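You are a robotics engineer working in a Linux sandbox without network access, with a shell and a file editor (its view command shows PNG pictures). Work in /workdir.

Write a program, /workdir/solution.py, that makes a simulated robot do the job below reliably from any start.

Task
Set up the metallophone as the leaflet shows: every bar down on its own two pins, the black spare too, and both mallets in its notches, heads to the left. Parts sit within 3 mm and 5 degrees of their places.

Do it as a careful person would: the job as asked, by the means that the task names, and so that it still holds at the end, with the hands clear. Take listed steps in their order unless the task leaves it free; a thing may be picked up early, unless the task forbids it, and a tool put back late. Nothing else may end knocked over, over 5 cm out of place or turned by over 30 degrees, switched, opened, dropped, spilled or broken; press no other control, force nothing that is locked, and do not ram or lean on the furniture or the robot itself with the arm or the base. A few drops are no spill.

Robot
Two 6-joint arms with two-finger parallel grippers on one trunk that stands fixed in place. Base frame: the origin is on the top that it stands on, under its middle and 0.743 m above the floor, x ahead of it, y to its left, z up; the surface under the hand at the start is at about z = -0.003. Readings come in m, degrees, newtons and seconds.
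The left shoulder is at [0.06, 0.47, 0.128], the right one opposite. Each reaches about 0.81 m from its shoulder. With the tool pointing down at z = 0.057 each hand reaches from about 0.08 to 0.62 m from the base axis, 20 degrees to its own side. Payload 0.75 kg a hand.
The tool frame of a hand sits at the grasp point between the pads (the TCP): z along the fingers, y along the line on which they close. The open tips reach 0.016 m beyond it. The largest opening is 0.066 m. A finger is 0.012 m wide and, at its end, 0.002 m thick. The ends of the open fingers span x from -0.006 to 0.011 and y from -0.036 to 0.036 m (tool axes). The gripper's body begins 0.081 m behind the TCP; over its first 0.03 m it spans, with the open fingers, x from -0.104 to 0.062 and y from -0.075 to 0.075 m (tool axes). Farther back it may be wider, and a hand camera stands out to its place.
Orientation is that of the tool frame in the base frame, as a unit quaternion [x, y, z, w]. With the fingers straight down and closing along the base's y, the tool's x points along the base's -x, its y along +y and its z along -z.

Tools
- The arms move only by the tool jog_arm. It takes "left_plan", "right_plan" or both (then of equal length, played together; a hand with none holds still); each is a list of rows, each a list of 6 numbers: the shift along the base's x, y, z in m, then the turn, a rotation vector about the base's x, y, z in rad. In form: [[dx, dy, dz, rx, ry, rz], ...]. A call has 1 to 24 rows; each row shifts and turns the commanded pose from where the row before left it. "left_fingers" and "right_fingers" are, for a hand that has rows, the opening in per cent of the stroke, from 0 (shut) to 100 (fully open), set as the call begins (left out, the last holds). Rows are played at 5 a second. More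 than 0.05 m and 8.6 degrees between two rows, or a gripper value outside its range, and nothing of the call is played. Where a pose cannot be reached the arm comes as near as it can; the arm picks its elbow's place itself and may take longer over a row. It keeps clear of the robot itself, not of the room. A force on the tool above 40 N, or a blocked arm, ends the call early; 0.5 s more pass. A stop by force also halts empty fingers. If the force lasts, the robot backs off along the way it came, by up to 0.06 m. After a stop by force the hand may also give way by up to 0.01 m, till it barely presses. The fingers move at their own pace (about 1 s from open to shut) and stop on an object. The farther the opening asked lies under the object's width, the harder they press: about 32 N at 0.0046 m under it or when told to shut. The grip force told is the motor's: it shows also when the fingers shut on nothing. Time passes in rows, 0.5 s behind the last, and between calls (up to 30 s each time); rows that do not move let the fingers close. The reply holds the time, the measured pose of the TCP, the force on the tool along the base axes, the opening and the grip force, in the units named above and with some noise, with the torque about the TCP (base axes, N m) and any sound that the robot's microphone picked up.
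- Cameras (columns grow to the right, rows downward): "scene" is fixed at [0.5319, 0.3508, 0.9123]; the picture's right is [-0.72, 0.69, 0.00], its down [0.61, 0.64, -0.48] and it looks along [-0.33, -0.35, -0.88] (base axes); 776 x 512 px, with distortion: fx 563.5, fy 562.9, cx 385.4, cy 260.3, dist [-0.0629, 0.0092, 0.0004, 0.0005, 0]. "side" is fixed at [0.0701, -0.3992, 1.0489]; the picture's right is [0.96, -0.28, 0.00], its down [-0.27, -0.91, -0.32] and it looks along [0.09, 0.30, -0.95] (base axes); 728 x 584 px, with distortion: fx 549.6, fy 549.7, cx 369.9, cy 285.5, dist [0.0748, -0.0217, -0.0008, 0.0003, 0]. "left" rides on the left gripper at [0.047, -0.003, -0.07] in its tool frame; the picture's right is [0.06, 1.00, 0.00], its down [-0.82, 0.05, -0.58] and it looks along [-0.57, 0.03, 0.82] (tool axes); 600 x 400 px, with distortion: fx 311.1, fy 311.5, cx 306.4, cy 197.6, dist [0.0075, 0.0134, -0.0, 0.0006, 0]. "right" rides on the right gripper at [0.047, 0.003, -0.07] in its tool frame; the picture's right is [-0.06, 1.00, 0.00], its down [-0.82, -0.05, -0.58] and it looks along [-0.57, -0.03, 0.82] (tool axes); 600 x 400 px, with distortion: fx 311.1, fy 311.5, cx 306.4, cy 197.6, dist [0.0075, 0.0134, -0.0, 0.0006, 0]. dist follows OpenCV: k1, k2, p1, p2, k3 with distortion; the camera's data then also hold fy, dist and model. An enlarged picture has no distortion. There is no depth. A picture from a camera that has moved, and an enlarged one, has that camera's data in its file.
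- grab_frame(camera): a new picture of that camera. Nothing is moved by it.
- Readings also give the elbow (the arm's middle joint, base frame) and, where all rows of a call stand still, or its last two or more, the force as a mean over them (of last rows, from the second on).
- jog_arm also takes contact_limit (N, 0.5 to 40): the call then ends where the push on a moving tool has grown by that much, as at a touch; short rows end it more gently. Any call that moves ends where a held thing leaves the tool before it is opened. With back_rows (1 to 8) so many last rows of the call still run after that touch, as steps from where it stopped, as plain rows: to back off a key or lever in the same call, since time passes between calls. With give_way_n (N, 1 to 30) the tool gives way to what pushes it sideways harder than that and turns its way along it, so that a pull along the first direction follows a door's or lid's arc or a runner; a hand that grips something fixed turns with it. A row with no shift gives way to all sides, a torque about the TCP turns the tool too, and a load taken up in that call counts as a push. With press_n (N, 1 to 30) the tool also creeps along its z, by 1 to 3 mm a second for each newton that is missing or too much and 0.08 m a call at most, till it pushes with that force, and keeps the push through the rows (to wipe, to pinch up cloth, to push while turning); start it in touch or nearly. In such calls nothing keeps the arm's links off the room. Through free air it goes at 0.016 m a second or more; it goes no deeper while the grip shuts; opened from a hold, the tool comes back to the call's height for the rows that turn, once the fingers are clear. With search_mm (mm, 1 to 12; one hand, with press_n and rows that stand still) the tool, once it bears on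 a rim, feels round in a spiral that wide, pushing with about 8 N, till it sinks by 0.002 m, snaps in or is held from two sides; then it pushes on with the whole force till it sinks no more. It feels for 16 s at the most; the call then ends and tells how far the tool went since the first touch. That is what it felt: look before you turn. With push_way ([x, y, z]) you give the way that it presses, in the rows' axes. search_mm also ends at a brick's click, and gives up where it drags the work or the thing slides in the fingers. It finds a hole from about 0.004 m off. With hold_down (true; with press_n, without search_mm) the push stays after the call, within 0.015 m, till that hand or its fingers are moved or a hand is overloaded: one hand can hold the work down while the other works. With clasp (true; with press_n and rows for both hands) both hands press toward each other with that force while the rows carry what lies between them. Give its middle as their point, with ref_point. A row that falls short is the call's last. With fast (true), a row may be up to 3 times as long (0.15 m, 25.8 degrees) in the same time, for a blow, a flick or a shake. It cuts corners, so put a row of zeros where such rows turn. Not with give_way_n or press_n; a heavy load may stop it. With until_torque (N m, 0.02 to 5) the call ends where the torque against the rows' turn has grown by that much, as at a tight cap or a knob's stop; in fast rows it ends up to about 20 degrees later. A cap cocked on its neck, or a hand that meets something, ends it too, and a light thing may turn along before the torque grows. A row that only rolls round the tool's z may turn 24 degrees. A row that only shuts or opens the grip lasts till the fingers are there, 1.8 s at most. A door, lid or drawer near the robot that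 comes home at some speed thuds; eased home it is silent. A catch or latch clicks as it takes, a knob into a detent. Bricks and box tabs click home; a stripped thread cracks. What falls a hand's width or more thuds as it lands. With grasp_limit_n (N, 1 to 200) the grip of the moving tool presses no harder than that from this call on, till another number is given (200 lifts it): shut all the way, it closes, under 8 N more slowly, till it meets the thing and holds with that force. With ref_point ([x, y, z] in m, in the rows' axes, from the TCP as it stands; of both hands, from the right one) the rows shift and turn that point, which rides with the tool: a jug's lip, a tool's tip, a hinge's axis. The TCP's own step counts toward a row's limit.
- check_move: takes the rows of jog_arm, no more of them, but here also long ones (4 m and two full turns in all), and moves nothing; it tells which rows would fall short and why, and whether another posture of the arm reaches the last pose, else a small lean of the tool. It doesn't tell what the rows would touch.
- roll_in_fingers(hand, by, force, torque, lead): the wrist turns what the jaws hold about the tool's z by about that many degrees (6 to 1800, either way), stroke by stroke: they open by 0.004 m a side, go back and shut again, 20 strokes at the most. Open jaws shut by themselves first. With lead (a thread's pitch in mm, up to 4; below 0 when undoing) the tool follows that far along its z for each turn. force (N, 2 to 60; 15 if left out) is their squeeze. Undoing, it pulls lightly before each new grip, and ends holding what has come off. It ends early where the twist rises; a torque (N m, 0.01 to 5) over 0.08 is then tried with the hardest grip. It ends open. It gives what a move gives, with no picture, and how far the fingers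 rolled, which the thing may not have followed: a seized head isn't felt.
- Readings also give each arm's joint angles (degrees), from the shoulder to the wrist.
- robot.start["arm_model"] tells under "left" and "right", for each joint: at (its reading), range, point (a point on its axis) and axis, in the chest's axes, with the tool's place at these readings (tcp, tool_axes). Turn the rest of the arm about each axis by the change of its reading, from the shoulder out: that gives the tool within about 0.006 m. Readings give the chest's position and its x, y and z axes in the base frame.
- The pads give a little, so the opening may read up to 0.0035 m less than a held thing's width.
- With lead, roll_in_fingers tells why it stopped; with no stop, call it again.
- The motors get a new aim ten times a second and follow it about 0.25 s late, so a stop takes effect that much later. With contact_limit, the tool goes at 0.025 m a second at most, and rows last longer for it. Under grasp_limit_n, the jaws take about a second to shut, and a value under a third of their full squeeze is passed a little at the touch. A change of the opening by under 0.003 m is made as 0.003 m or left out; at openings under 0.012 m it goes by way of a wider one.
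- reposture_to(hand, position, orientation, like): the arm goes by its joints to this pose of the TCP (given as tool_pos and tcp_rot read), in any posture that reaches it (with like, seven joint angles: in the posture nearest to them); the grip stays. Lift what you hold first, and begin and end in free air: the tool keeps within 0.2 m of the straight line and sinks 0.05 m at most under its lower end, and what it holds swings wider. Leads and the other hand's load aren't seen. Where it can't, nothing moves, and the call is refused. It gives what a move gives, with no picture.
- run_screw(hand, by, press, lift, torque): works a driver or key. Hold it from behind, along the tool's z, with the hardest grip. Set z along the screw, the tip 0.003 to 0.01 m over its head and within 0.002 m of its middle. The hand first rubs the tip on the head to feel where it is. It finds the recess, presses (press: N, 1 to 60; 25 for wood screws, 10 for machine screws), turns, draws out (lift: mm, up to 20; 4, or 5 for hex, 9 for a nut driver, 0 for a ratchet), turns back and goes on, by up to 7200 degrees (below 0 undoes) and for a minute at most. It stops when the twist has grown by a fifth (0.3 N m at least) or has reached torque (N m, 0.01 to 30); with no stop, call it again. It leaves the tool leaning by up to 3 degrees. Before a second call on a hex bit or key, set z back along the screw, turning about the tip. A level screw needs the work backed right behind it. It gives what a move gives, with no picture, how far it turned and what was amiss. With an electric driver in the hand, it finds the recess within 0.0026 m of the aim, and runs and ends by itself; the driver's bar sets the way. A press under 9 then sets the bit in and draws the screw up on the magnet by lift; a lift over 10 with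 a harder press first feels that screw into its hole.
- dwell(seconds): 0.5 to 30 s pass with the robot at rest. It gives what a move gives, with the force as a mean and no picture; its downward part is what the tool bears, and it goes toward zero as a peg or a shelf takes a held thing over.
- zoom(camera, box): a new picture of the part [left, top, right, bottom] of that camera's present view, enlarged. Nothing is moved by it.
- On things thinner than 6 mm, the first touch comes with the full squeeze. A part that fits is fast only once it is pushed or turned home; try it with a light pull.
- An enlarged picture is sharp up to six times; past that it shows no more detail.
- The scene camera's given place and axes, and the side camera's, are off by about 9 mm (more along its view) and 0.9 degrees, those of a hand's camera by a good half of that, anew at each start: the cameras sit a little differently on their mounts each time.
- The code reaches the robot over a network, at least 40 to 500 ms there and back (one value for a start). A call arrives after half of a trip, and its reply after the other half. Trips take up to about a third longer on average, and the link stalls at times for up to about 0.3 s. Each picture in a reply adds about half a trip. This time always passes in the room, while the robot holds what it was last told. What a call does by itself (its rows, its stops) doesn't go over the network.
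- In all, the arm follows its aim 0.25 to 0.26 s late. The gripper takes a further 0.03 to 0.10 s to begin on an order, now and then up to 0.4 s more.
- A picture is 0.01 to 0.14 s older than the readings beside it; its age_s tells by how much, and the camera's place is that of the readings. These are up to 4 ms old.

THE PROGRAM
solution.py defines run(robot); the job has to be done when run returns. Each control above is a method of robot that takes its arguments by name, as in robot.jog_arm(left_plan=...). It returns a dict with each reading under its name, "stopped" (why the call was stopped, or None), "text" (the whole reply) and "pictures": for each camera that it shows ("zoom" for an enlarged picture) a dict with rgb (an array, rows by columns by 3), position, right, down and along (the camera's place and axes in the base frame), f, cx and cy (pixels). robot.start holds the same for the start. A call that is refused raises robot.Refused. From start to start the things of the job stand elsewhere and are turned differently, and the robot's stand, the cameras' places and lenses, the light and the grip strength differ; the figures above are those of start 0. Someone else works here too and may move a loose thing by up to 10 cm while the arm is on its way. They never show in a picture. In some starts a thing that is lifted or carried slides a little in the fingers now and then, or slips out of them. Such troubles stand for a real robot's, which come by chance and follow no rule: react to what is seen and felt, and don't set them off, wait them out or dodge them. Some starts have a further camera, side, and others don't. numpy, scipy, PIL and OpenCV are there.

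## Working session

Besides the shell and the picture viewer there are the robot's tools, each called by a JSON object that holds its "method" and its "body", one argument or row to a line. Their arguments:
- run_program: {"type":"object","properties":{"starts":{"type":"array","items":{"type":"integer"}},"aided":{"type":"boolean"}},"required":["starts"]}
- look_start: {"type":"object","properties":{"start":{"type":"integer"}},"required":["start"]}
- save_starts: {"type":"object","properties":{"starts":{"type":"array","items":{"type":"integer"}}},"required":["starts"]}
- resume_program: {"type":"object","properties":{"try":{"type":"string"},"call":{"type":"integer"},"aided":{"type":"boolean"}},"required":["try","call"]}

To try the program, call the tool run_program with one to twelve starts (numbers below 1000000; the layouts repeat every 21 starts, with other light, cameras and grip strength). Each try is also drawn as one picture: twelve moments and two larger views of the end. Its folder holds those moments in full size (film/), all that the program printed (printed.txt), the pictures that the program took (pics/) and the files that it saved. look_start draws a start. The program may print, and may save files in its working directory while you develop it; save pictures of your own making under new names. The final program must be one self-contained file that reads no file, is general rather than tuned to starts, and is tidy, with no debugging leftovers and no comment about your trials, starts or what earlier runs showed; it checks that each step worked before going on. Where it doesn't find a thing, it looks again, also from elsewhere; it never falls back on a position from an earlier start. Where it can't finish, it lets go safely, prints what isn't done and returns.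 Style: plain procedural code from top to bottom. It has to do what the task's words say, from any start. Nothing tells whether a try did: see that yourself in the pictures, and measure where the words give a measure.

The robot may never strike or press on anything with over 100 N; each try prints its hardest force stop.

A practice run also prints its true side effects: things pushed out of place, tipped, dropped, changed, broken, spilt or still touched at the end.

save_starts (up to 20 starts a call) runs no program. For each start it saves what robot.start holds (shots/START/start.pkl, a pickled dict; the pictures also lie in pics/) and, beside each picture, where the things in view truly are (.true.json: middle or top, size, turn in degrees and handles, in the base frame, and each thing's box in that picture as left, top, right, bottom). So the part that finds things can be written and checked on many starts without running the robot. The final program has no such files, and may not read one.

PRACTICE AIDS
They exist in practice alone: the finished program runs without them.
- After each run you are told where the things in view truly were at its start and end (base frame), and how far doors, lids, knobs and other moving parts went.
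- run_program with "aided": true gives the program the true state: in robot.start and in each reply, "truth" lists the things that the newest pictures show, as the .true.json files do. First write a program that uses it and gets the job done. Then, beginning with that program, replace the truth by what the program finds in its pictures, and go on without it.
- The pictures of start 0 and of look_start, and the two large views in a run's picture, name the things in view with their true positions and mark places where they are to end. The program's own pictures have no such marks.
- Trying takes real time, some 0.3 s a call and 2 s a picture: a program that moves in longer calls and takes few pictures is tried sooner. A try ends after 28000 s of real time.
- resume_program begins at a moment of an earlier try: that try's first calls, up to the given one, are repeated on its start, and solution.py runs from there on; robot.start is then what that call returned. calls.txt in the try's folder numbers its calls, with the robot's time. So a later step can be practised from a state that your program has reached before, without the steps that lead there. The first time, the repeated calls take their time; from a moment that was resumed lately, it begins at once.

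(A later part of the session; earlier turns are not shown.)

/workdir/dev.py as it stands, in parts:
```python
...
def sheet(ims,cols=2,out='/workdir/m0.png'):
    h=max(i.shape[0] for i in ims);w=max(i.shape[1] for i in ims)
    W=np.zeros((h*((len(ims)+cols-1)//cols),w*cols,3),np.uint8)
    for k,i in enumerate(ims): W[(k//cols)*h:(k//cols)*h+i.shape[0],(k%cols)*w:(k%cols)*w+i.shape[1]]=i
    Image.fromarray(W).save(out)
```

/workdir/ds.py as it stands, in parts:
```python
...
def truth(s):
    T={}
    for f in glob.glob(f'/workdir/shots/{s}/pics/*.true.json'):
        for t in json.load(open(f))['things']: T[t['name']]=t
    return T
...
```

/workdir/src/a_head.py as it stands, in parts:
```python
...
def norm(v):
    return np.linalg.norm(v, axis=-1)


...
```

```bash
cd /workdir && cat src/c_track.py src/d_arm.py
```

```text
# ---------------------------------------------------------------- fitting shapes to a picture

OPPONENT = np.array([[0.2, 0.2, 0.2], [0.707, -0.707, 0.0], [0.408, 0.408, -0.816]], np.float32)
BOX_EDGES = np.array([np.roll([[[0, 0, 1], [a, 0, 0], [0, b, 0]]], k, axis=2)[0]
                      for k in range(3) for a in (-1, 1) for b in (-1, 1)], float)


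def tone(rgb):
    """Brightness and two hue axes; differences of these don't depend on exposure or colour cast."""
    return np.log(np.asarray(rgb, np.float32) + 14) @ OPPONENT.T


def view_of(picture):
    R = np.array([picture['right'], picture['down'], picture['along']]).T
    rgb = np.asarray(picture['rgb'])
    return SimpleNamespace(T=pose(picture['position'], Rotation.from_matrix(R).as_matrix()), rgb=rgb, tone=tone(rgb),
                           f=np.array([picture['f'], picture.get('fy', picture['f'])]),
                           centre=np.array([picture['cx'], picture['cy']]),
                           dist=np.array(picture.get('dist', np.zeros(5))), size=np.array(rgb.shape[1::-1]),
                           hidden=np.zeros(rgb.shape[:2], np.uint8))


def project(view, points):
    """Pixels of points given in the camera's axes."""
    depth = np.maximum(points[..., 2], 0.005)
    x, y = np.clip(points[..., 0] / depth, -2, 2), np.clip(points[..., 1] / depth, -2, 2)
    k1, k2, p1, p2, k3 = view.dist
    r2 = np.minimum(x * x + y * y, 2.0)
    gain = 1 + r2 * (k1 + r2 * (k2 + r2 * k3))
    bent = [x * gain + 2 * p1 * x * y + p2 * (r2 + 2 * x * x), y * gain + p1 * (r2 + 2 * y * y) + 2 * p2 * x * y]
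    return np.stack(bent, -1) * view.f + view.centre


def sample(image, pixels):
    """An image's values at an array of pixels with two or more dimensions."""
    grid = pixels.reshape(pixels.shape[0], -1, 2).astype(np.float32)
    values = cv2.remap(image, grid, None, cv2.INTER_LINEAR, borderMode=cv2.BORDER_REPLICATE)
    return values.reshape(pixels.shape[:-1] + image.shape[2:])


def in_sight(view, pixels, margin=3):
    inside = np.all((pixels > margin) & (pixels < view.size - 1 - margin), -1)
    at = np.clip(np.round(pixels), 0, view.size - 1).astype(int)
    return inside & (view.hidden[at[..., 1], at[..., 0]] == 0)


def outline(s):
    """The edges of a solid given in the camera's axes: rows of start, end, outward way, and whether it is a crease."""
    if s.kind == 'box':
        along, one, two = (BOX_EDGES[:, k] @ s.A.T for k in range(3))
        middle = s.c + one + two
        normals = [unit(BOX_EDGES[:, k] @ np.linalg.inv(s.A)) for k in (1, 2)]
        front = [np.sum(n * unit(middle), 1) < -0.02 for n in normals]
        out = np.where(front[0][:, None], two, one)
        keep = front[0] | front[1]
        return (middle - along)[keep], (middle + along)[keep], unit(out)[keep], (front[0] & front[1])[keep]
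    radius, axis = norm(s.A[:, 0]), s.A[:, 2]
    if s.kind == 'line':
        return (s.c - axis)[None], (s.c + axis)[None], unit(s.A.T[:1]), np.zeros(1, bool)
    if s.kind == 'rod':
        across = unit(np.cross(axis, s.c))
        out = np.array([across, -across])
        return s.c - axis + out * radius, s.c + axis + out * radius * s.taper, out, np.zeros(2, bool)
    if s.kind == 'ball':
        a = unit(np.cross(s.c, [0.3, 1, 0]))
        b = unit(np.cross(s.c, a))
        radius /= np.sqrt(max(1 - (radius / norm(s.c)) ** 2, 0.1))
    else:
        a, b = unit(s.A[:, 0]), unit(s.A[:, 1])
    angle = np.linspace(0, 2 * np.pi, 17)[:, None]
    ring = np.cos(angle) * a + np.sin(angle) * b
    out = unit(ring[1:] + ring[:-1]) * (1 if s.kind == 'ball' else -1)
    ring = s.c + ring * radius * 1.015
    return ring[:-1], ring[1:], out, np.zeros(16, bool)


def first_hit(solids, rays, skip):
    """For rays from the camera: the solid that each meets first (-1 for none), and at what multiple of its length."""
    best, which = np.full(len(rays), np.inf), np.full(len(rays), -1)
    for k, s in enumerate(solids):
        if s.kind in ('hole', 'line'):
            continue
        B = np.linalg.inv(s.A * ([0.85, 0.85, 1] if s.kind == 'rod' else 0.8 if s.kind == 'ball' else 1))
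        origin, way = -B @ s.c, rays @ B.T + 1e-12
        a, b = (-1 - origin) / way, (1 - origin) / way
        near, far = np.minimum(a, b).max(1), np.maximum(a, b).min(1)
        hit = (near < far) & (near > 0) & (near < best) & (skip != k)
        for hole in solids[k + 1:k + 3]:
            if hole.kind == 'hole':
                hit[hit] = norm(rays[hit] * near[hit, None] - hole.c) > norm(hole.A[:, 0])
        best[hit], which[hit] = near[hit], k
    return which, best


def edge_points(view, T, shape, others=(), spacing=5.0):
    """Points on the visible edges of a shape at T (camera's axes), with the change of tone expected across each."""
    solids = placed(shape, T) + list(others)
    rows = []
    for k, s in enumerate(solids[:len(shape)]):
        if s.trust > 0 and not (s.kind == 'hole' and s.A[:, 2] @ s.c > 0):
            edges = outline(s)
            rows.append(np.c_[edges + (np.full(len(edges[0]), k),)])
    rows = np.concatenate(rows)
    start, end = rows[:, 0:3], rows[:, 3:6]
    span = norm(end - start) * view.f[0] / np.maximum((start[:, 2] + end[:, 2]) / 2, 0.06) / spacing
    count = np.clip(np.round(span), 1, 150).astype(int)
    index = np.repeat(np.arange(len(rows)), count)
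    share = (np.arange(len(index)) - np.repeat(np.cumsum(count) - count, count) + 0.5) / count[index]
    points = start[index] + share[:, None] * (end - start)[index]
    pixels = project(view, points)
    keep = in_sight(view, pixels) & (points[:, 2] > 0.02)
    points, pixels, index = points[keep], pixels[keep], index[keep]
    along, out, crease, owner = unit(end - start)[index], rows[index, 6:9], rows[index, 9] > 0, rows[index, 10].astype(int)
    tangent = project(view, points + along * MM) - pixels
    normal = unit(tangent[:, ::-1] * [1, -1])
    normal *= np.sign(np.sum(normal * (project(view, points + out * MM) - pixels), 1) + 1e-12)[:, None]
    step = np.c_[normal * points[:, 2:] / view.f * 1.5, np.zeros(len(points))]
    is_hole = np.array([s.kind == 'hole' for s in solids])[owner]
    skip = np.where(is_hole, np.where(np.array([s.kind == 'box' for s in solids])[owner - 1], owner - 1, owner - 2), owner)
    _, inner = first_hit(solids, points - step, skip)
    behind, outer = first_hit(solids, points + step, skip)
    tones = tone([COLOURS[s.colour] for s in solids] + [COLOURS['table']])
    change = tones[behind] - tones[owner]
    change[is_hole] = (tone(COLOURS['pin']) - tones[owner[is_hole]]) * [1, 0.5, 0.5]
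    plain = crease | (norm(change) < 0.05)
    weight = np.array([s.trust for s in solids])[owner] * np.clip(span / count, 0.2, 1)[index]
    slack = 1 - 1.5 * MM / norm(points)
    keep = (inner > slack) & (outer > 1 - 4 * MM / norm(points)) & (norm(tangent) > 0.15 * view.f[0] * MM / points[:, 2])
    keep &= ~plain | (np.array([s.colour == 'wood' for s in solids])[owner])
    change[plain] = [1, 0, 0]
    return SimpleNamespace(points=points[keep], pixels=pixels[keep], normal=normal[keep], change=unit(change[keep]),
                           plain=plain[keep], weight=(weight * np.where(plain, 0.4, 1))[keep], owner=owner[keep])


def agreement(steps, edges):
    """How well tone steps (points, ..., 3) match those expected at the edge points."""
    shape = (-1,) + (1,) * (steps.ndim - 2)
    along = np.sum(steps * edges.change.reshape(shape + (3,)), -1)
    along = np.where(edges.plain.reshape(shape), np.abs(along), np.maximum(along, 0))
    return along * along / (norm(steps) + 1e-6)


def find_edges(view, edges, reach):
    """For each edge point: how far along its normal the matching edge lies in the picture, and how clear it is."""
    offsets = np.arange(-reach - 2, reach + 2.01, 0.5)
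    line = edges.pixels[:, None] + offsets[:, None] * edges.normal[:, None]
    side = edges.normal[:, None, ::-1] * [1, -1]
    profile = sum(sample(view.tone, line + k * side) for k in (-1.5, -0.5, 0.5, 1.5)) / 4
    steps = (profile[:, 6:] + profile[:, 5:-1] + profile[:, 4:-2] - profile[:, 2:-4] - profile[:, 1:-5] - profile[:, :-6]) / 3
    match, offsets = agreement(steps, edges), offsets[3:-3]
    peak = (match[:, 1:-1] >= match[:, 2:]) & (match[:, 1:-1] > match[:, :-2])
    merit = peak * np.sqrt(match[:, 1:-1]) * np.exp(-0.5 * (offsets[1:-1] / reach) ** 2)
    at, row = merit.argmax(1) + 1, np.arange(len(match))
    before, top, after = match[row, at - 1], match[row, at], match[row, at + 1]
    fine = np.clip(0.25 * (before - after) / np.minimum(before - 2 * top + after, -1e-9), -0.25, 0.25)
    return offsets[at] + fine, np.clip((top - 0.015) / 0.06, 0, 1) * (merit.max(1) > 0)


def edge_slopes(view, T, edges):
    """How far each edge point goes along its normal (pixels) for a twist of the shape in its own axes."""
    x, y, z = edges.points.T
    n = edges.normal * view.f
    pull = np.c_[n[:, 0] / z, n[:, 1] / z, -(n[:, 0] * x + n[:, 1] * y) / z ** 2] @ T[:3, :3]
    return np.c_[pull, np.cross(moved(inv(T), edges.points), pull)]


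def search_pose(view, T, shape, cov, others):
    """Tries many poses around T, narrowing in on the one whose edges the picture supports best."""
    random = np.random.default_rng(0)
    edges = edge_points(view, T, shape, others, 7.0)
    if len(edges.points) < 8:
        return T
    use = random.permutation(len(edges.points))[:260]
    edges = SimpleNamespace(**{key: value[use] for key, value in vars(edges).items()})
    local, slopes = moved(inv(T), edges.points), edge_slopes(view, T, edges)
    pivot = carry(pose(local.mean(0)))
    back = np.linalg.inv(pivot)
    prior = back @ cov @ back.T
    slopes, local, middle = slopes @ pivot, local - local.mean(0), T @ pose(local.mean(0))
    stiff = np.linalg.inv(prior)
    spread = np.sqrt(np.mean(np.sum(slopes @ prior * slopes, 1)))
    trials = random.multivariate_normal(np.zeros(6), prior * 1.5, 2500)
    trials[0] = 0
    blur = np.clip(spread / 4, 1.2, 5.0)
    while True:
        soft = cv2.GaussianBlur(view.tone, (0, 0), blur * 0.7)
        R = T[:3, :3] @ turn(trials[:, 3:])
        points = np.einsum('hij,nj->nhi', R, local, optimize=True) + moved(middle, trials[:, :3])
        pixels = project(view, points.astype(np.float32))
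        step = edges.normal[:, None] * blur
        match = agreement(sample(soft, pixels + step) - sample(soft, pixels - step), edges)
        match = np.where(in_sight(view, pixels, 0), match / (match + 0.1), 0.15)
        score = edges.weight @ match / edges.weight.sum() - 0.002 * np.sum(trials @ stiff * trials, 1)
        best = trials[np.argsort(-score)[:20]]
        if blur < 1.2:
            return middle @ twist(best[0]) @ inv(inv(T) @ middle)
        blur *= 0.7
        near = np.linalg.inv(slopes.T @ slopes / len(slopes) / (1.5 * blur) ** 2 + stiff * 4)
        trials = np.repeat(best, 35, 0) + random.multivariate_normal(np.zeros(6), near, 700)
        trials[:20] = best


def fit_pose(view, T0, shape, cov, others=(), search=True):
    """Fits a shape expected at T0 (camera's axes) with covariance cov (its own axes) to the edges in a picture."""
    T = search_pose(view, T0, shape, cov, others) if search else T0
    stiff = np.linalg.inv(cov)
    for reach in (4.0, 3.0, 2.0, 2.0):
        edges = edge_points(view, T, shape, others)
        if len(edges.points) < 8:
            return SimpleNamespace(T=T0, cov=cov, support=0.0, count=0, off=0.0)
        gap, clear = find_edges(view, edges, reach)
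        slopes, so_far, d = edge_slopes(view, T, edges), twist_of(inv(T0) @ T), np.zeros(6)
        for _ in range(4):
            weight = edges.weight * clear / (1 + ((gap - slopes @ d) / (0.3 * reach)) ** 2) ** 2
            know = (slopes.T * weight) @ slopes + stiff
            d = np.linalg.solve(know, (slopes.T * weight) @ gap - stiff @ so_far)
        T = T @ twist(d)
    good = clear * (np.abs(gap - slopes @ d) < 1.2)
    firm = edges.weight * ~edges.plain
    so_far = twist_of(inv(T0) @ T)
    return SimpleNamespace(T=T, cov=np.linalg.inv(know), support=firm @ good / (firm.sum() + 1e-9), count=firm @ good,
                           off=np.sqrt(so_far @ stiff @ so_far), edges=edges, good=good, gap=gap - slopes @ d)


def hide_fingers(view, mount, width):
    """Marks the part of a hand's picture that its fingers and their carriages cover."""
    view.hidden[:] = 0
    for side in (-1, 1):
        outer, inner = FINGER[1] + 2.2 * (FINGER[0] - FINGER[1]), FINGER[3] + 1.8 * (FINGER[4] - FINGER[3])
        finger = np.vstack([outer, FINGER[1:4], inner])
        carriage = np.array([(x, y, z) for x, z in ((27, -41), (0, -55), (22, -55)) for y in (8, 60)]) * MM
        for points in (finger, carriage):
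            pixels = project(view, moved(inv(mount), (points + (0, width / 2, 0)) * (1, side, 1)))
            cv2.fillConvexPoly(view.hidden, cv2.convexHull(np.round(pixels).astype(np.int32)), 1)
    view.hidden = cv2.dilate(view.hidden, np.ones((9, 9), np.uint8))


# ---------------------------------------------------------------- the arms

def make_arm(robot, name):
    model, start = robot.start['arm_model'][name], robot.start
    live = [k for k, (low, high) in enumerate(model['range']) if high > low]
    chest = pose(start['chest position'], np.array(start['chest axes']).T)
    home = pose(model['tcp'], Rotation.from_matrix(np.array(model['tool_axes']).T).as_matrix())
    arm = SimpleNamespace(robot=robot, name=name, live=live, zero=np.radians(model['at'])[live], home=chest @ home,
                          limits=np.radians(model['range'])[live], points=moved(chest, model['point'])[live],
                          axes=unit(np.array(model['axis'])[live] @ chest[:3, :3].T))
    note_readings(arm, start)
    arm.aim = arm.joints.copy()
    return arm


def tool_at(arm, joints):
    """The tool's pose at these joint angles, and how it shifts and turns with each of them."""
    T, axes, points = np.eye(4), [], []
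    for axis, point, angle in zip(arm.axes, arm.points, joints - arm.zero):
        axes.append(T[:3, :3] @ axis)
        points.append(moved(T, point))
        R = cv2.Rodrigues(axis * angle)[0]
        T = T @ pose(point - R @ point, R)
    T = T @ arm.home
    return T, np.r_[np.cross(axes, T[:3, 3] - points).T, np.transpose(axes)]


def step_between(A, B):
    """The shift and the turn, both in the base's axes, that lead from one pose to another."""
    return np.r_[B[:3, 3] - A[:3, 3], turn_of(B @ inv(A))]


def solve_joints(arm, T, joints):
    """The joint angles near the given ones that put the tool at T, or None."""
    for _ in range(30):
        here, J = tool_at(arm, joints)
        miss = step_between(here, T)
        if norm(miss) < 1e-5:
            return joints
        change = np.linalg.solve(J.T @ J + 1e-5 * np.eye(6), J.T @ miss)
        joints = joints + change / max(1, np.abs(change).max() / 0.4)
    return None


def note_readings(arm, reply):
    arm.read = pose(reply[arm.name + '_tool_pos'], Rotation.from_quat(reply[arm.name + '_tcp_rot']).as_matrix())
    arm.joints = solve_joints(arm, arm.read, np.radians(reply[arm.name + '_joint angles'])[arm.live])
    arm.width, arm.force = reply[arm.name + '_gripper_width'], np.array(reply[arm.name + '_force'])
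```

```bash
cd /workdir && cat src/e_find.py; cat dev.py ds.py mont.py; cat exp1.py
```

```text
# ---------------------------------------------------------------- finding the things in a picture

HUES = {'red': 3, 'orange': 24, 'yellow': 47, 'green': 120, 'teal': 183, 'blue': 224, 'purple': 268}
TABLE = np.array([[-0.15, -0.68], [0.78, 0.68]])


def top_view(view, area, height, step):
    """A level plane as seen from above: three channels of tone and one that is 1 where the picture shows it."""
    x, y = (np.arange(low, high, step) for low, high in np.transpose(area))
    points = moved(inv(view.T), np.stack(np.broadcast_arrays(x[None], y[:, None], height), -1)).astype(np.float32)
    pixels = project(view, points)
    seen = in_sight(view, pixels) & (points[..., 2] > 0.4 * norm(points))
    image = np.dstack([sample(cv2.GaussianBlur(view.tone, (0, 0), 0.6), pixels), seen.astype(np.float32)])
    return SimpleNamespace(image=image, corner=np.asarray(area[0]), step=step, height=height)


def strips(top, centres, yaws, across, along):
    """The top view on a grid (mm) about each of many places; the axes are place, along, across, channel."""
    side, way = np.c_[np.cos(yaws), np.sin(yaws)], np.c_[-np.sin(yaws), np.cos(yaws)]
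    offsets = way[:, None, None] * np.reshape(along, (-1, 1, 1)) + side[:, None, None] * np.reshape(across, (-1, 1))
    return sample(top.image, (centres[:, None, None] + offsets * MM - top.corner) / top.step)


def apart(places, scores, distance, count):
    """Indices of the best places that lie at least some distance from each other."""
    order, kept = np.argsort(-scores), []
    while len(order) and len(kept) < count:
        kept.append(order[0])
        order = order[norm(places[order] - places[order[0]]) > distance]
    return np.array(kept, int)


def bar_signs(top, centres, yaws, along):
    """Row by row along supposed bars: both sides show, an end shows, a hole or letter shows; and the tone there."""
    grid = strips(top, centres, yaws, (-17, -13, -7.2, 0, 7.2, 13, 17), along)
    far_left, near_left, left, middle, right, near_right, far_right = np.moveaxis(grid[..., :3], 2, 0)
    sides = np.minimum(np.maximum(norm(left - near_left), norm(left - far_left)),
                       np.maximum(norm(right - near_right), norm(right - far_right))) - norm(left - right)
    end = np.minimum(*(norm(np.roll(line, 2, 1) - np.roll(line, -2, 1)) for line in (left, right))) - 0.04
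    peak = (end.clip(0) / cv2.dilate(end.clip(0.01), np.ones((1, 7), np.uint8))) ** 2
    inside = (left + right) / 2
    spot = norm(middle - inside) - norm(left - right) / 2 - 0.03
    signs = np.stack([np.clip(sides / 0.15, 0, 1), np.clip(end / 0.15, 0, 1) * peak, np.clip(spot / 0.1, 0, 1)], -1)
    seen = grid[:, :, 1:-1, 3].min(2) > 0.99
    return np.where(seen[..., None], signs, np.float32([0.45, 0.05, 0.05])), inside, seen


def bar_pattern(length, along):
    """Weights of those signs for a bar of this length (mm)."""
    reach = np.abs(along)
    ends, holes, letter = np.abs(reach - length / 2), np.abs(reach - NODE * length), reach < 5
    bare = (reach < length / 2 - 6) & (reach > 10)
    parts = [(0, 0.4, reach < length / 2), (0, -0.1, (reach > length / 2 + 3) & (ends < 14)), (1, 0.3, ends < 1.6),
             (1, -0.8, bare), (2, 0.2, holes < 1.6), (2, 0.15, letter), (2, -0.4, bare & (holes > 6))]
    weights = np.zeros((len(along), 3), np.float32)
    for channel, weight, rows in parts:
        weights[:, channel] += weight * rows / rows.sum()
    return weights


def colour_misfit(tones, colour, white):
    """0 where a tone is that of a bar of this colour, rising to 1 where it can't be."""
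    rgb = (np.exp(tones @ np.linalg.inv(OPPONENT.T)) - 14).clip(1) / white
    hue, strength, bright = cv2.cvtColor(rgb[None].astype(np.float32), cv2.COLOR_RGB2HSV)[0].T
    if colour == 'black':
        return np.clip((strength - 0.3) / 0.25, 0, 1) + np.clip((bright - 0.6) / 0.3, 0, 1)
    off = np.abs((hue - HUES[colour] + 180) % 360 - 180) / (7 if HUES[colour] < 60 else 13)
    return np.clip(0.08 * off ** 2, 0, 1) + np.clip((0.3 - strength) / 0.15, 0, 1)


def white_of(view):
    """The colour of the light, taken from the pale parts of a picture."""
    pixels = view.rgb[::4, ::4].reshape(-1, 3).astype(float) + 1
    pale = pixels[pixels.min(1) >= np.percentile(pixels.min(1), 88)].mean(0)
    return pale.mean() * (pale / pale.mean()) ** 0.5


def letter_way(view, T, bar):
    """Above 0 if the bar's letter stands as T has it, below 0 if it stands on its head, 0 if it can't be read."""
    x, y = np.meshgrid(np.arange(-8, 8.1, 0.5), np.arange(9, -9.1, -0.5))
    pixels = project(view, moved(inv(view.T) @ T, np.stack([x, y, x * 0 + BAR_THICK / 2], -1) * MM))
    patch = sample(view.tone, pixels)
    ink = norm(patch - np.median(patch[[0, -1]], (0, 1)))
    if not in_sight(view, pixels[4:-4, 4:-4]).all() or ink.max() < 0.1:
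        return 0.0
    drawn = cv2.putText(np.zeros((120, 220), np.uint8), bar.letter, (15, 100), cv2.FONT_HERSHEY_SIMPLEX, 3.5, 255, 13)
    crops = []
    for image in (ink, drawn):
        left, high, wide, tall = cv2.boundingRect((image > 0.5 * image.max()).astype(np.uint8))
        crop = cv2.resize(image[high:high + tall, left:left + wide].astype(np.float32), (12, 12), interpolation=cv2.INTER_AREA)
        crops.append((crop - crop[::-1, ::-1]).ravel())
    return float(unit(crops[0]) @ unit(crops[1]))


def find_bars(view, area, bars, height):
    """Where each of these bars seems to lie within an area of the table: a list of (bar, pose, score)."""
    top = top_view(view, area, height, 1.25 * MM)
    smooth = cv2.GaussianBlur(top.image[..., :3], (0, 0), 0.8)
    dx, dy = (cv2.Sobel(smooth, cv2.CV_32F, *order) / 8 for order in ((1, 0), (0, 1)))
    twice = [cv2.GaussianBlur(part.sum(2), (0, 0), 3) for part in (2 * dx * dy, dx * dx - dy * dy)]
    edges = cv2.Canny(np.int16(dx * 1000), np.int16(dy * 1000), 15, 30, L2gradient=True)
    at = np.argwhere((edges > 0) & (top.image[..., 3] > 0))
    if len(at) < 30:
        return []
    row, column = at[np.random.default_rng(0).permutation(len(at))[:min(len(at) // 2, 15000)]].T
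    yaws = np.tile(np.arctan2(*twice)[row, column] / 2, 2)
    centres = np.tile(np.c_[column, row] * top.step + top.corner, (2, 1))
    centres += np.c_[np.cos(yaws), np.sin(yaws)] * np.repeat([1, -1], len(row))[:, None] * BAR_WIDTH / 2 * MM
    signs, inside, seen = bar_signs(top, centres, yaws, np.linspace(-33, 33, 10))
    white, tones = white_of(view), np.median(inside, 1)
    uneven = np.median(norm(inside - tones[:, None]), 1)
    best = []
    for colour in {bar.colour for bar in bars}:
        merit = signs[..., 0].mean(1) - 4 * uneven - colour_misfit(tones, colour, white) - 0.3 * (1 - seen.mean(1))
        best += [k for k in apart(centres, merit, 0.018, 14) if merit[k] > 0.1]
    if not best:
        return []
    best = np.unique(best)
    shift, swing = (part.ravel() for part in np.meshgrid(np.array([-1.5, 0, 1.5]) * MM, np.arange(-4, 4.1, 1.6) * DEG))
    yaws = (yaws[best, None] + swing).ravel()
    centres = np.repeat(centres[best], len(shift), 0) + np.c_[np.cos(yaws), np.sin(yaws)] * np.tile(shift, len(best))[:, None]
    along = np.arange(-170, 170.1, 1.25)
    signs, inside, seen = bar_signs(top, centres, yaws, along)
    found = []
    for bar in bars:
        middles = along[np.abs(along) < min(bar.length / MM / 2, 70)]
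        patterns = np.array([bar_pattern(bar.length / MM, along - middle).ravel() for middle in middles])
        scores = signs.reshape(len(signs), -1) @ patterns.T
        middle = middles[scores.argmax(1)]
        rows = np.rint((middle[:, None] + np.linspace(-0.43, 0.43, 14) * bar.length / MM - along[0]) / 1.25).astype(int)
        rows = (np.arange(len(rows))[:, None], rows)
        tones = np.ma.median(np.ma.masked_array(inside[rows], np.repeat(~seen[rows][..., None], 3, 2)), 1).filled(0)
        scores = scores.max(1) - 0.5 * colour_misfit(tones, bar.colour, white)
        places = centres + np.c_[-np.sin(yaws), np.cos(yaws)] * middle[:, None] * MM
        for k in apart(places, scores, 0.02, 2):
            found.append((bar, flat(*places[k], height - BAR_THICK / 2 * MM, yaws[k]), scores[k]))
    return best_claims(found, 0.015)


def best_claims(found, distance):
    """Of (thing, pose, score) entries, the best choice that has no thing twice and no two things in one place."""
    places, things, claims = [], [], {}
    for thing, T, score in sorted(found, key=lambda entry: -entry[2]):
        if score > 0.3:
            near = [k for k, (other, place) in enumerate(places) if gap_between(T, other, place) < distance]
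            places += [] if near else [(thing, T)]
            things += [] if thing.name in things else [thing.name]
            claims.setdefault((near[0] if near else len(places) - 1, things.index(thing.name)), (thing, T, score))
    worth = np.zeros((len(places), len(things)))
    for key, (_, _, score) in claims.items():
        worth[key] = score - 0.3
    return [claims[key] for key in zip(*linear_sum_assignment(-worth)) if key in claims]


def gap_between(T, other, place):
    """How far a pose is from the core of a thing that lies at some place."""
    x, y, _ = moved(inv(place), T[:3, 3])
    return np.hypot(x, max(abs(y) - 0.3 * other.length, 0) if other.is_bar else y)


def find_mallets(view, area, mallets, height):
    """Where mallets seem to lie, each a blue ball with a stick on it: a list of (mallet, pose, score)."""
    top, blueness = top_view(view, area, height, 1.25 * MM), np.float32([0, -0.25, -1])
    blue = np.clip(top.image[..., :3] @ blueness, -0.15, 0.3) * top.image[..., 3]
    blob = cv2.GaussianBlur(blue, (0, 0), 5) - cv2.GaussianBlur(blue, (0, 0), 10)
    peaks = np.argwhere((blob == cv2.dilate(blob, np.ones((11, 11), np.uint8))) & (blob > 0.05))
    found, yaws = [], np.arange(0, 360, 0.75) * DEG
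    circle = np.c_[np.cos(yaws), np.sin(yaws), 0 * yaws][::12]
    for row, column in peaks[np.argsort(-blob[tuple(peaks.T)])[:16]]:
        centre = np.array([column, row]) * top.step + top.corner
        head = moved(inv(view.T), [*centre, height])
        facing = circle @ turn(np.cross(UP, unit(head))).T
        rings = sample(view.tone, project(view, head + np.reshape([3, 7, 15, 19], (4, 1, 1)) * MM * facing))
        rings = np.clip(rings @ blueness / 0.15, 0, 1).mean(1)
        roundness = rings[:2].mean() - rings[2:].mean()
        if roundness < 0.6:
            continue
        grid = strips(top, np.tile(centre, (len(yaws), 1)), yaws, np.arange(-10, 10.1, 2), np.arange(22, 225, 7))
        line = grid[:, :, 3:8, :3]
        one, two = line - grid[:, :, 0:5, :3], line - grid[:, :, 6:11, :3]
        ridge = np.clip(np.sqrt(np.sum(one * two, -1).clip(0)) / 0.08, 0, 1)
        ridge *= (norm(line - np.median(line, 1, keepdims=True)) < 0.2) & (line[..., 2] > 0.15)
        ridge *= line[..., 0] > np.percentile(view.tone[::4, ::4, 0], 90) - 0.35
        merit = np.where(grid[:, :, 3:8, 3] > 0.99, ridge, 0.35).mean(1)
        k, shift = np.unravel_index(merit.argmax(), merit.shape)
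        T = flat(*centre, height, yaws[k] + np.pi / 2) @ pose((0, (2 - shift) * MM, 0))
        found += [(mallet, T, merit[k, shift] * min(1, roundness + 0.1)) for mallet in mallets]
    return best_claims(found, 0.012)


def find_frame(view, area, shape):
    """The frame's pose and the fit that backs it, or None."""
    step, size, redness = 2.5 * MM, 180, np.float32([-0.15, 1, -0.4])
    top = top_view(view, np.add(area, [[-size / 2 * step], [size / 2 * step]]), FELT * MM, step)

    def detail(image):
        return np.clip(cv2.GaussianBlur(image, (0, 0), 1) - cv2.GaussianBlur(image, (0, 0), 4), -0.1, 0.1)

    drawn = np.full((size, size), tone(COLOURS['wood']) @ redness, np.float32)
    for s in sorted((s for s in shape if s.kind == 'box'), key=lambda s: s.c[2]):
        corners = (s.c + np.array([(1, 1, 1), (1, -1, 1), (-1, -1, 1), (-1, 1, 1)]) @ s.A.T)[:, :2] / step + size / 2
        cv2.fillConvexPoly(drawn, np.int32(corners * 16), float(tone(COLOURS[s.colour]) @ redness), shift=4)
    seen = cv2.erode(top.image[..., 3], np.ones((5, 5), np.uint8))
    image, drawn, places, scores = detail(top.image[..., :3] @ redness) * seen, detail(drawn), [], []
    for yaw in np.arange(0, 360, 2.5):
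        pattern = cv2.warpAffine(drawn, cv2.getRotationMatrix2D((size / 2, size / 2), -yaw, 1), (size, size))
        _, score, _, at = cv2.minMaxLoc(cv2.matchTemplate(image, pattern, cv2.TM_CCORR))
        places.append([*(np.add(at, size / 2) * step + top.corner), 0.1 * np.cos(yaw * DEG), 0.1 * np.sin(yaw * DEG)])
        scores.append(score)
    places, fits = np.array(places), []
    for x, y, cos, sin in places[apart(places, np.array(scores), 0.012, 4)]:
        T = flat(x, y, 0, np.arctan2(sin, cos))
        fits.append(fit_pose(view, inv(view.T) @ T, shape, doubt([9, 3, 5], [1.5, 1.5, 1.2], pose((0, 0.027, 0.04)))))
    fit = max(fits, key=lambda fit: fit.support * fit.count)
    return fit if fit.support > 0.5 and fit.count > 40 else None
import glob,json,sys,time,pickle,os
from PIL import Image
for f in sorted(glob.glob('/workdir/src/[a-y]_*.py')): exec(compile(open(f).read(),f,'exec'),globals())
np.set_printoptions(suppress=True,linewidth=170,precision=3)
def loadpic(p):
    p=p[:-4] if p.endswith('.png') else p
    j=json.load(open(p+'.json')); j['rgb']=np.array(Image.open(p+'.png').convert('RGB')); return j
def draw(view,fits,scale=2,gain=1.3,label=None):
    im=cv2.resize(np.clip(view.rgb*float(gain),0,255).astype(np.uint8),None,fx=scale,fy=scale,interpolation=cv2.INTER_CUBIC)
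    cs,_=cv2.findContours(cv2.resize(view.hidden,None,fx=scale,fy=scale,interpolation=cv2.INTER_NEAREST),cv2.RETR_LIST,cv2.CHAIN_APPROX_NONE)
    cv2.drawContours(im,cs,-1,(90,90,255),1)
    for f in fits:
        if not hasattr(f,'edges'): continue
        for u,g,pl in zip(f.edges.pixels,f.good,f.edges.plain):
            c=((0,255,255) if pl else (0,255,0)) if g>0.4 else ((255,160,255) if pl else (255,0,0))
            cv2.circle(im,tuple(np.round(((u+0.5)*scale-0.5)*4).astype(int)),4,c,-1,cv2.LINE_AA,2)
    if label: cv2.putText(im,label,(4,14),0,0.5,(255,255,255),1,cv2.LINE_AA)
    return im
def sheet(ims,cols=2,out='/workdir/m0.png'):
    h=max(i.shape[0] for i in ims);w=max(i.shape[1] for i in ims)
    W=np.zeros((h*((len(ims)+cols-1)//cols),w*cols,3),np.uint8)
    for k,i in enumerate(ims): W[(k//cols)*h:(k//cols)*h+i.shape[0],(k%cols)*w:(k%cols)*w+i.shape[1]]=i
    Image.fromarray(W).save(out)
from dev import *
def truth(s):
    T={}
    for f in glob.glob(f'/workdir/shots/{s}/pics/*.true.json'):
        for t in json.load(open(f))['things']: T[t['name']]=t
    return T
def tpose(t):
    if 'frame' in t['name']: return flat(t['centre'][0],t['centre'][1],t['foot_top_z'][0],t['yaw']*DEG)
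    T=flat(*t['centre'],t['yaw']*DEG)
    return T@pose((-0.111,0,0)) if 'mallet' in t['name'] else T
import sys
from PIL import Image, ImageDraw
def mont(files,out='m0.png',cols=3,scale=1.0):
    ims=[Image.open(f).convert('RGB') for f in files]
    if scale!=1: ims=[i.resize((int(i.width*scale),int(i.height*scale)),Image.LANCZOS) for i in ims]
    w=max(i.width for i in ims);h=max(i.height for i in ims)
    rows=(len(ims)+cols-1)//cols
    W=Image.new('RGB',(w*cols,h*rows))
    for k,(im,f) in enumerate(zip(ims,files)):
        ImageDraw.Draw(im).text((3,3),f.split('/')[-1],fill=(255,255,0))
        W.paste(im,((k%cols)*w,(k//cols)*h))
    W.save(out)
if __name__=='__main__':
    mont(sys.argv[3:],cols=int(sys.argv[1]),scale=float(sys.argv[2]))
import pickle
LOG=[]
def down(yaw): return turn(UP*yaw)@np.diag([-1.,1,-1])
def send(arm,aim,n,tag,hold=0,**kw):
    Ts=[tool_at(arm,arm.aim+(aim-arm.aim)*k/n)[0] for k in range(n+1)]
    rows=[step_between(a,b).tolist() for a,b in zip(Ts,Ts[1:])]+[[0.]*6]*hold
    r=arm.robot.jog_arm(**{arm.name+'_plan':rows},**kw)
    note_readings(arm,r); arm.aim=aim
    LOG.append(dict(tag=tag,h=arm.name,aim=aim.copy(),q=arm.joints.copy(),r=r,read=arm.read))
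    return r
def run(robot):
    arms={h:make_arm(robot,h) for h in ('left','right')}
    L,R=arms['left'],arms['right']
    send(R,solve_joints(R,pose((0.3,-0.5,0.2),down(0)),R.joints),14,'park')
    q0=solve_joints(L,pose((0.26,0.03,0.15),down(0)),L.joints)
    send(L,q0,8,'go',6)
    def cart(d,n,tag,hold=5,**kw):
        send(L,solve_joints(L,shifted(tool_at(L,L.aim)[0],np.array(d)*MM),L.aim),n,tag,hold,**kw)
    cart((0,0,-40),10,'pre')
    for j in (0,3,4,5):
        for sg,n in ((1,7),(-1,9),(1,7)):
            for k in range(n):
                d=np.zeros(6); d[j]=sg*0.15*DEG*(1.5 if j in (0,5) else 1)
                send(L,L.aim+d,2,f'j{j}',4)
    pickle.dump(LOG,open('log.pkl','wb'))
```

```bash
cd /workdir && ls runs start0/pics shots/0 shots/0/pics; python3 mont.py 2 1.0 start0/pics/000_scene.png start0/pics/000_side.png start0/pics/000_left.png start0/pics/000_right.png; cat shots/0/pics/*side*.true.json | head -c 2500
```

```text
runs:
003_start3
004_start9
005_start6
006_start18
007_start12
008_start12
009_start12
010_start12
011_start12
012_start12

shots/0:
pics
start.pkl

shots/0/pics:
000_left.json
000_left.png
000_left.true.json
000_right.json
000_right.png
000_right.true.json
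000_scene.json
000_scene.png
000_scene.true.json
000_side.json
000_side.png
000_side.true.json

start0/pics:
000_left.json
000_left.png
000_right.json
000_right.png
000_scene.json
000_scene.png
000_side.json
000_side.png
{"time_s": 0.0, "things": [{"name": "metallophone frame", "centre": [0.287, -0.088, 0.026], "size": [0.38, 0.236, 0.058], "yaw": -96.0, "tilt": 0, "foot_top_z": [-0.003, 0.055], "box": [349, 193, 506, 387]}, {"name": "long red bar", "centre": [0.141, 0.233, 0.015], "size": [0.02, 0.172, 0.005], "yaw": 7.0, "tilt": 0, "foot_top_z": [0.013, 0.018], "box": [292, 134, 331, 203]}, {"name": "long orange bar", "centre": [0.309, -0.453, 0.015], "size": [0.02, 0.165, 0.005], "yaw": 23.0, "tilt": 0, "foot_top_z": [0.013, 0.018], "box": [465, 424, 540, 509]}, {"name": "long yellow bar", "centre": [0.275, 0.249, 0.015], "size": [0.02, 0.159, 0.005], "yaw": 7.0, "tilt": 0, "foot_top_z": [0.013, 0.018], "box": [350, 115, 388, 178]}, {"name": "long green bar", "centre": [0.475, -0.383, 0.015], "size": [0.02, 0.152, 0.005], "yaw": 23.0, "tilt": 0, "foot_top_z": [0.013, 0.018], "box": [538, 365, 607, 437]}, {"name": "long teal bar", "centre": [0.051, 0.222, 0.015], "size": [0.02, 0.146, 0.005], "yaw": 7.0, "tilt": 0, "foot_top_z": [0.013, 0.018], "box": [255, 154, 289, 213]}, {"name": "long blue bar", "centre": [0.392, -0.418, 0.015], "size": [0.02, 0.139, 0.005], "yaw": 23.0, "tilt": 0, "foot_top_z": [0.013, 0.018], "box": [506, 399, 569, 468]}, {"name": "long purple bar", "centre": [0.319, 0.255, 0.015], "size": [0.02, 0.133, 0.005], "yaw": 7.0, "tilt": 0, "foot_top_z": [0.013, 0.018], "box": [371, 114, 404, 166]}, {"name": "short red bar", "centre": [0.433, -0.401, 0.015], "size": [0.02, 0.126, 0.005], "yaw": 23.0, "tilt": 0, "foot_top_z": [0.013, 0.018], "box": [525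, 386, 584, 448]}, {"name": "short orange bar", "centre": [0.185, 0.238, 0.015], "size": [0.02, 0.12, 0.005], "yaw": 7.0, "tilt": 0, "foot_top_z": [0.013, 0.018], "box": [315, 137, 346, 186]}, {"name": "short yellow bar", "centre": [0.267, -0.47, 0.015], "size": [0.02, 0.113, 0.005], "yaw": 23.0, "tilt": 0, "foot_top_z": [0.013, 0.018], "box": [457, 453, 510, 514]}, {"name": "short green bar", "centre": [0.516, -0.366, 0.015], "size": [0.02, 0.107, 0.005], "yaw": 23.0, "tilt": 0, "foot_top_z": [0.013, 0.018], "box": [562, 360, 615, 411]}, {"name": "short teal bar", "centre": [0.096, 0.228, 0.015], "size": [0.02, 0.1, 0.005], "yaw": 7.0, "tilt": 0, "foot_top_z": [0.013, 0.018], "box": [279, 155, 305, 197]}, {"name": "short blue bar", "centre": [0.35, -0.436, 0.015], "size": [0.02, 0.094, 0.005], "yaw": 23.0, "tilt": 0, "foot_top_z": [0.013, 0.018], "box": [497, 424, 543, 474]}, {"name": "spare black bar", "ce
```

View /workdir/m0.png

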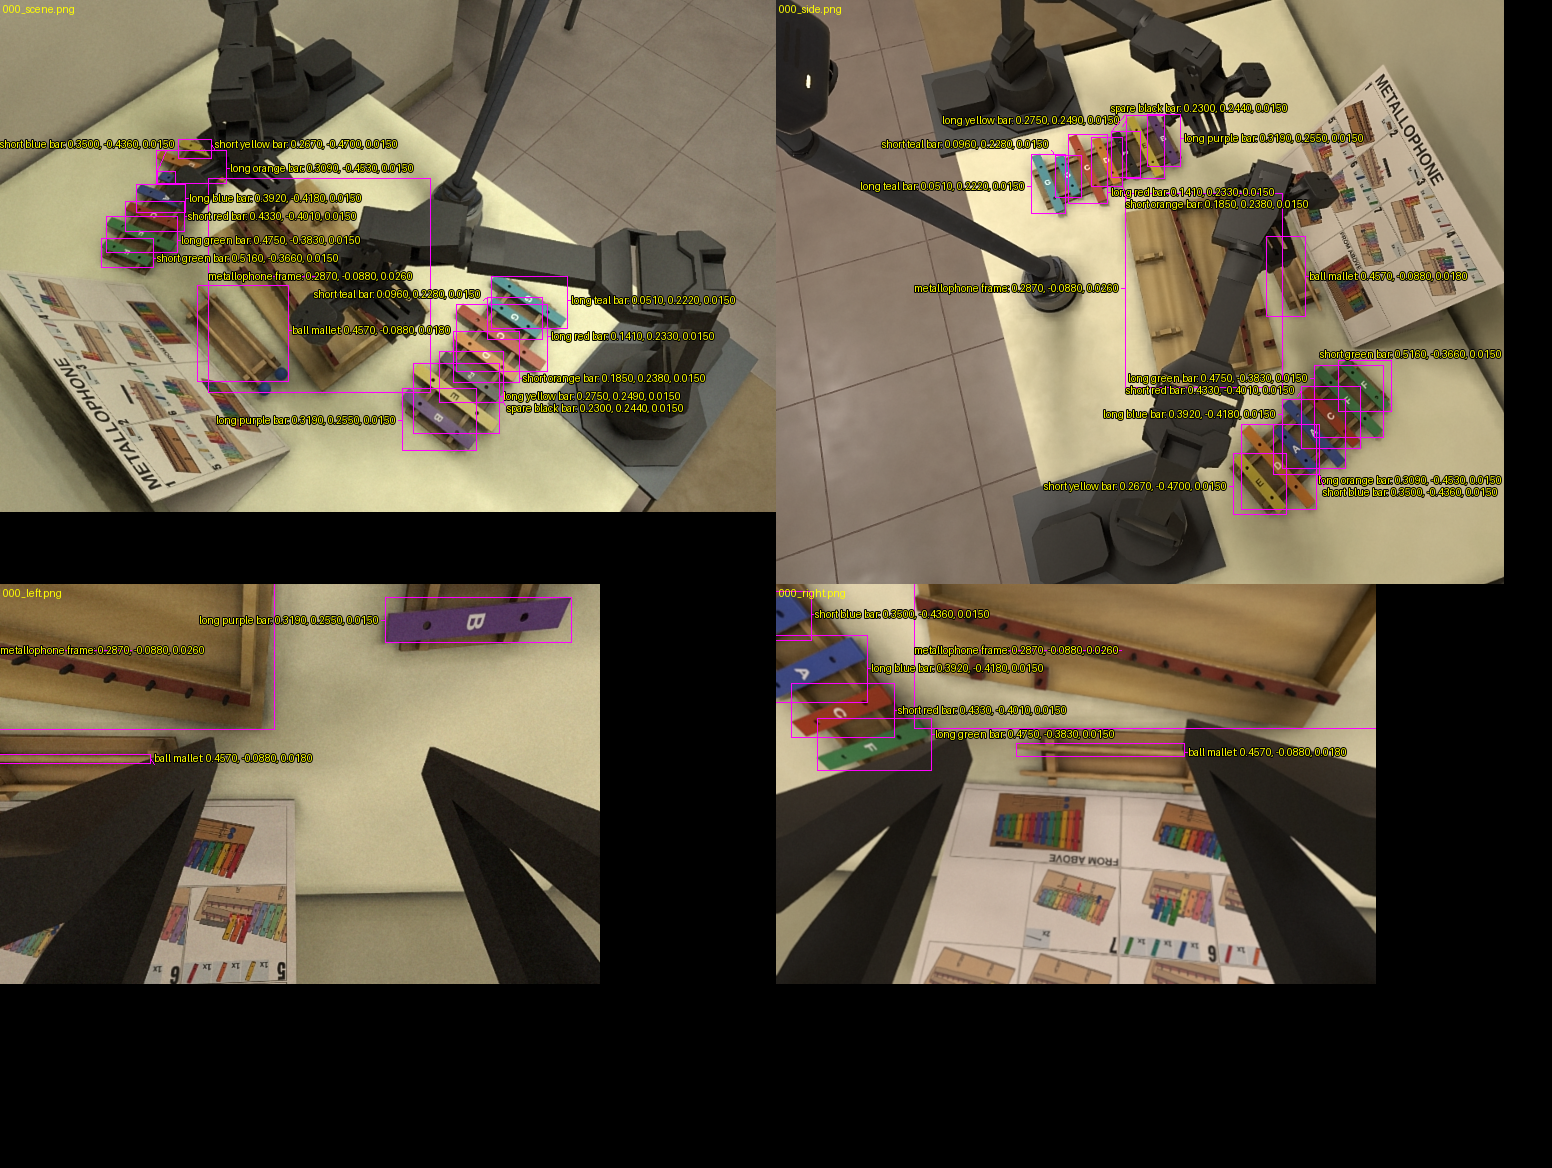

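```bash
cd /workdir && cat > t15.py <<'E'
from ds import *
ims=[]
for s in (1,2,3,7,8,9,13,17,19):
    T=truth(s); b=T['short blue bar']
    near=sorted((norm(np.subtract(t['centre'],b['centre'])[:2]),n) for n,t in T.items() if n!='short blue bar')[:2]
    print(s,b['centre'],b['yaw'],b['tilt'],'table',T['metallophone frame']['foot_top_z'][0],[(round(d,3),n,T[n]['yaw'],T[n]['tilt']) for d,n in near])
    best=None
    for cam in ('side','scene','right'):
        f=f'shots/{s}/pics/000_{cam}.true.json'
        if not os.path.exists(f): continue
        for t in json.load(open(f))['things']:
            if t['name']=='short blue bar':
                l,tp,r,bt=t['box']; cx,cy=(l+r)//2,(tp+bt)//2
                im=Image.open(f.replace('.true.json','.png')).convert('RGB').crop((cx-60,cy-60,cx+60,cy+60)).resize((300,300),Image.LANCZOS)
                a=np.clip(np.array(im)*1.5,0,255).astype(np.uint8); cv2.putText(a,f'{s} {cam}',(3,14),0,0.5,(255,255,255),1); ims.append(a)
sheet(ims,6)
E
python3 t15.py
```

```text
1 [0.291, -0.425, 0.006] -157.0 13 table -0.008 [(np.float64(0.07), 'long orange bar', 15.0, 0), (np.float64(0.078), 'long blue bar', 15.0, 0)]Traceback (most recent call last):
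  File "/workdir/t15.py", line 13, in <module>
    l,tp,r,bt=t['box']; cx,cy=(l+r)//2,(tp+bt)//2
              ~^^^^^^^
KeyError: 'box'
```

View /workdir/m0.png

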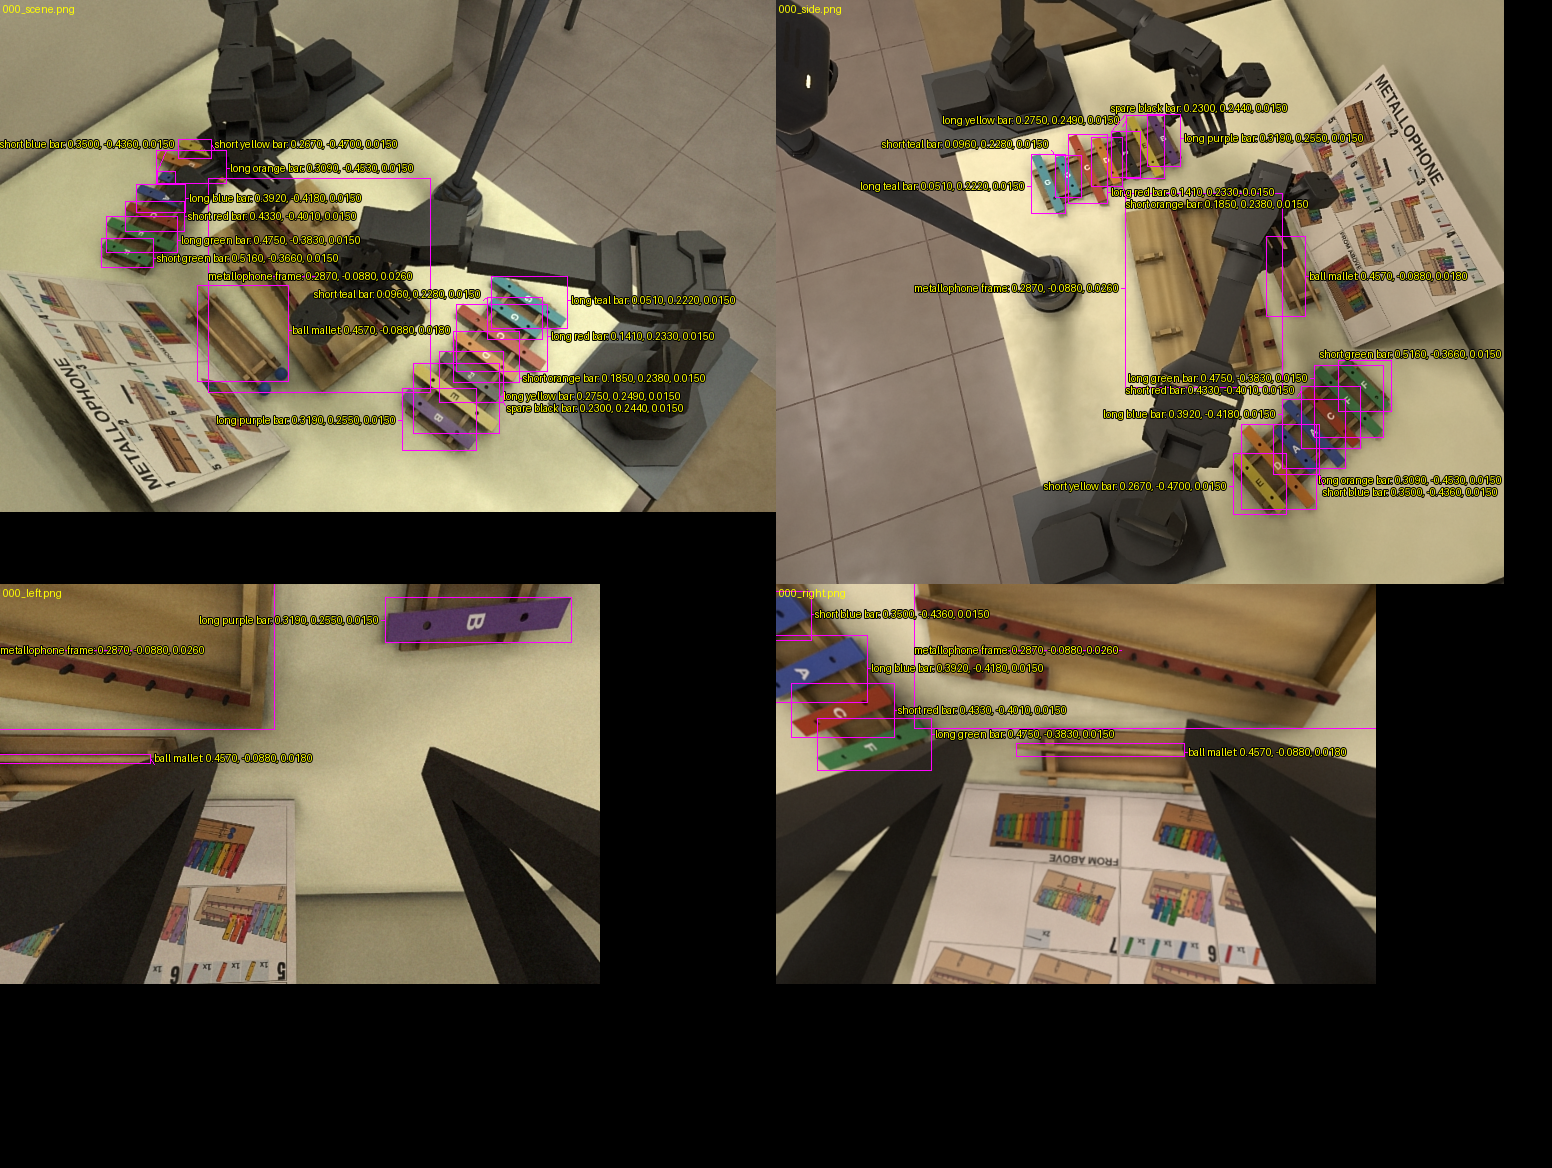

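```bash
cd /workdir && sed -i "s/if t\['name'\]=='short blue bar':/if t['name']=='short blue bar' and 'box' in t:/; s/round(d,3)/float(round(d,3))/" t15.py && python3 t15.py
```

```text
1 [0.291, -0.425, 0.006] -157.0 13 table -0.008 [(0.07, 'long orange bar', 15.0, 0), (0.078, 'long blue bar', 15.0, 0)]
2 [0.258, -0.253, 0.011] 165.0 15 table -0.004 [(0.059, 'long blue bar', -22.0, 0), (0.08, 'long orange bar', -22.0, 0)]
3 [0.345, -0.406, -0.003] 17.0 4 table -0.009 [(0.091, 'long blue bar', 3.0, 0), (0.111, 'short red bar', 3.0, 0)]
7 [0.26, -0.401, 0.007] 151.0 10 table -0.01 [(0.044, 'long blue bar', -16.0, 0), (0.056, 'long orange bar', -16.0, 0)]
8 [0.273, -0.266, 0.011] 162.0 11 table -0.001 [(0.078, 'long blue bar', 1.0, 0), (0.093, 'long orange bar', 1.0, 0)]
9 [0.228, -0.311, 0.006] -15.0 10 table -0.005 [(0.082, 'long blue bar', -22.0, 0), (0.101, 'long orange bar', -22.0, 0)]
13 [0.424, -0.431, -0.001] -135.0 4 table -0.007 [(0.097, 'long blue bar', 25.0, 0), (0.104, 'long orange bar', 25.0, 0)]
17 [0.22, -0.284, 0.013] 165.0 18 table -0.004 [(0.053, 'long blue bar', -12.0, 0), (0.075, 'long orange bar', -12.0, 0)]
19 [0.331, -0.521, -0.003] 13.0 4 table -0.008 [(0.1, 'long blue bar', 24.0, 0), (0.108, 'long orange bar', 24.0, 0)]
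```

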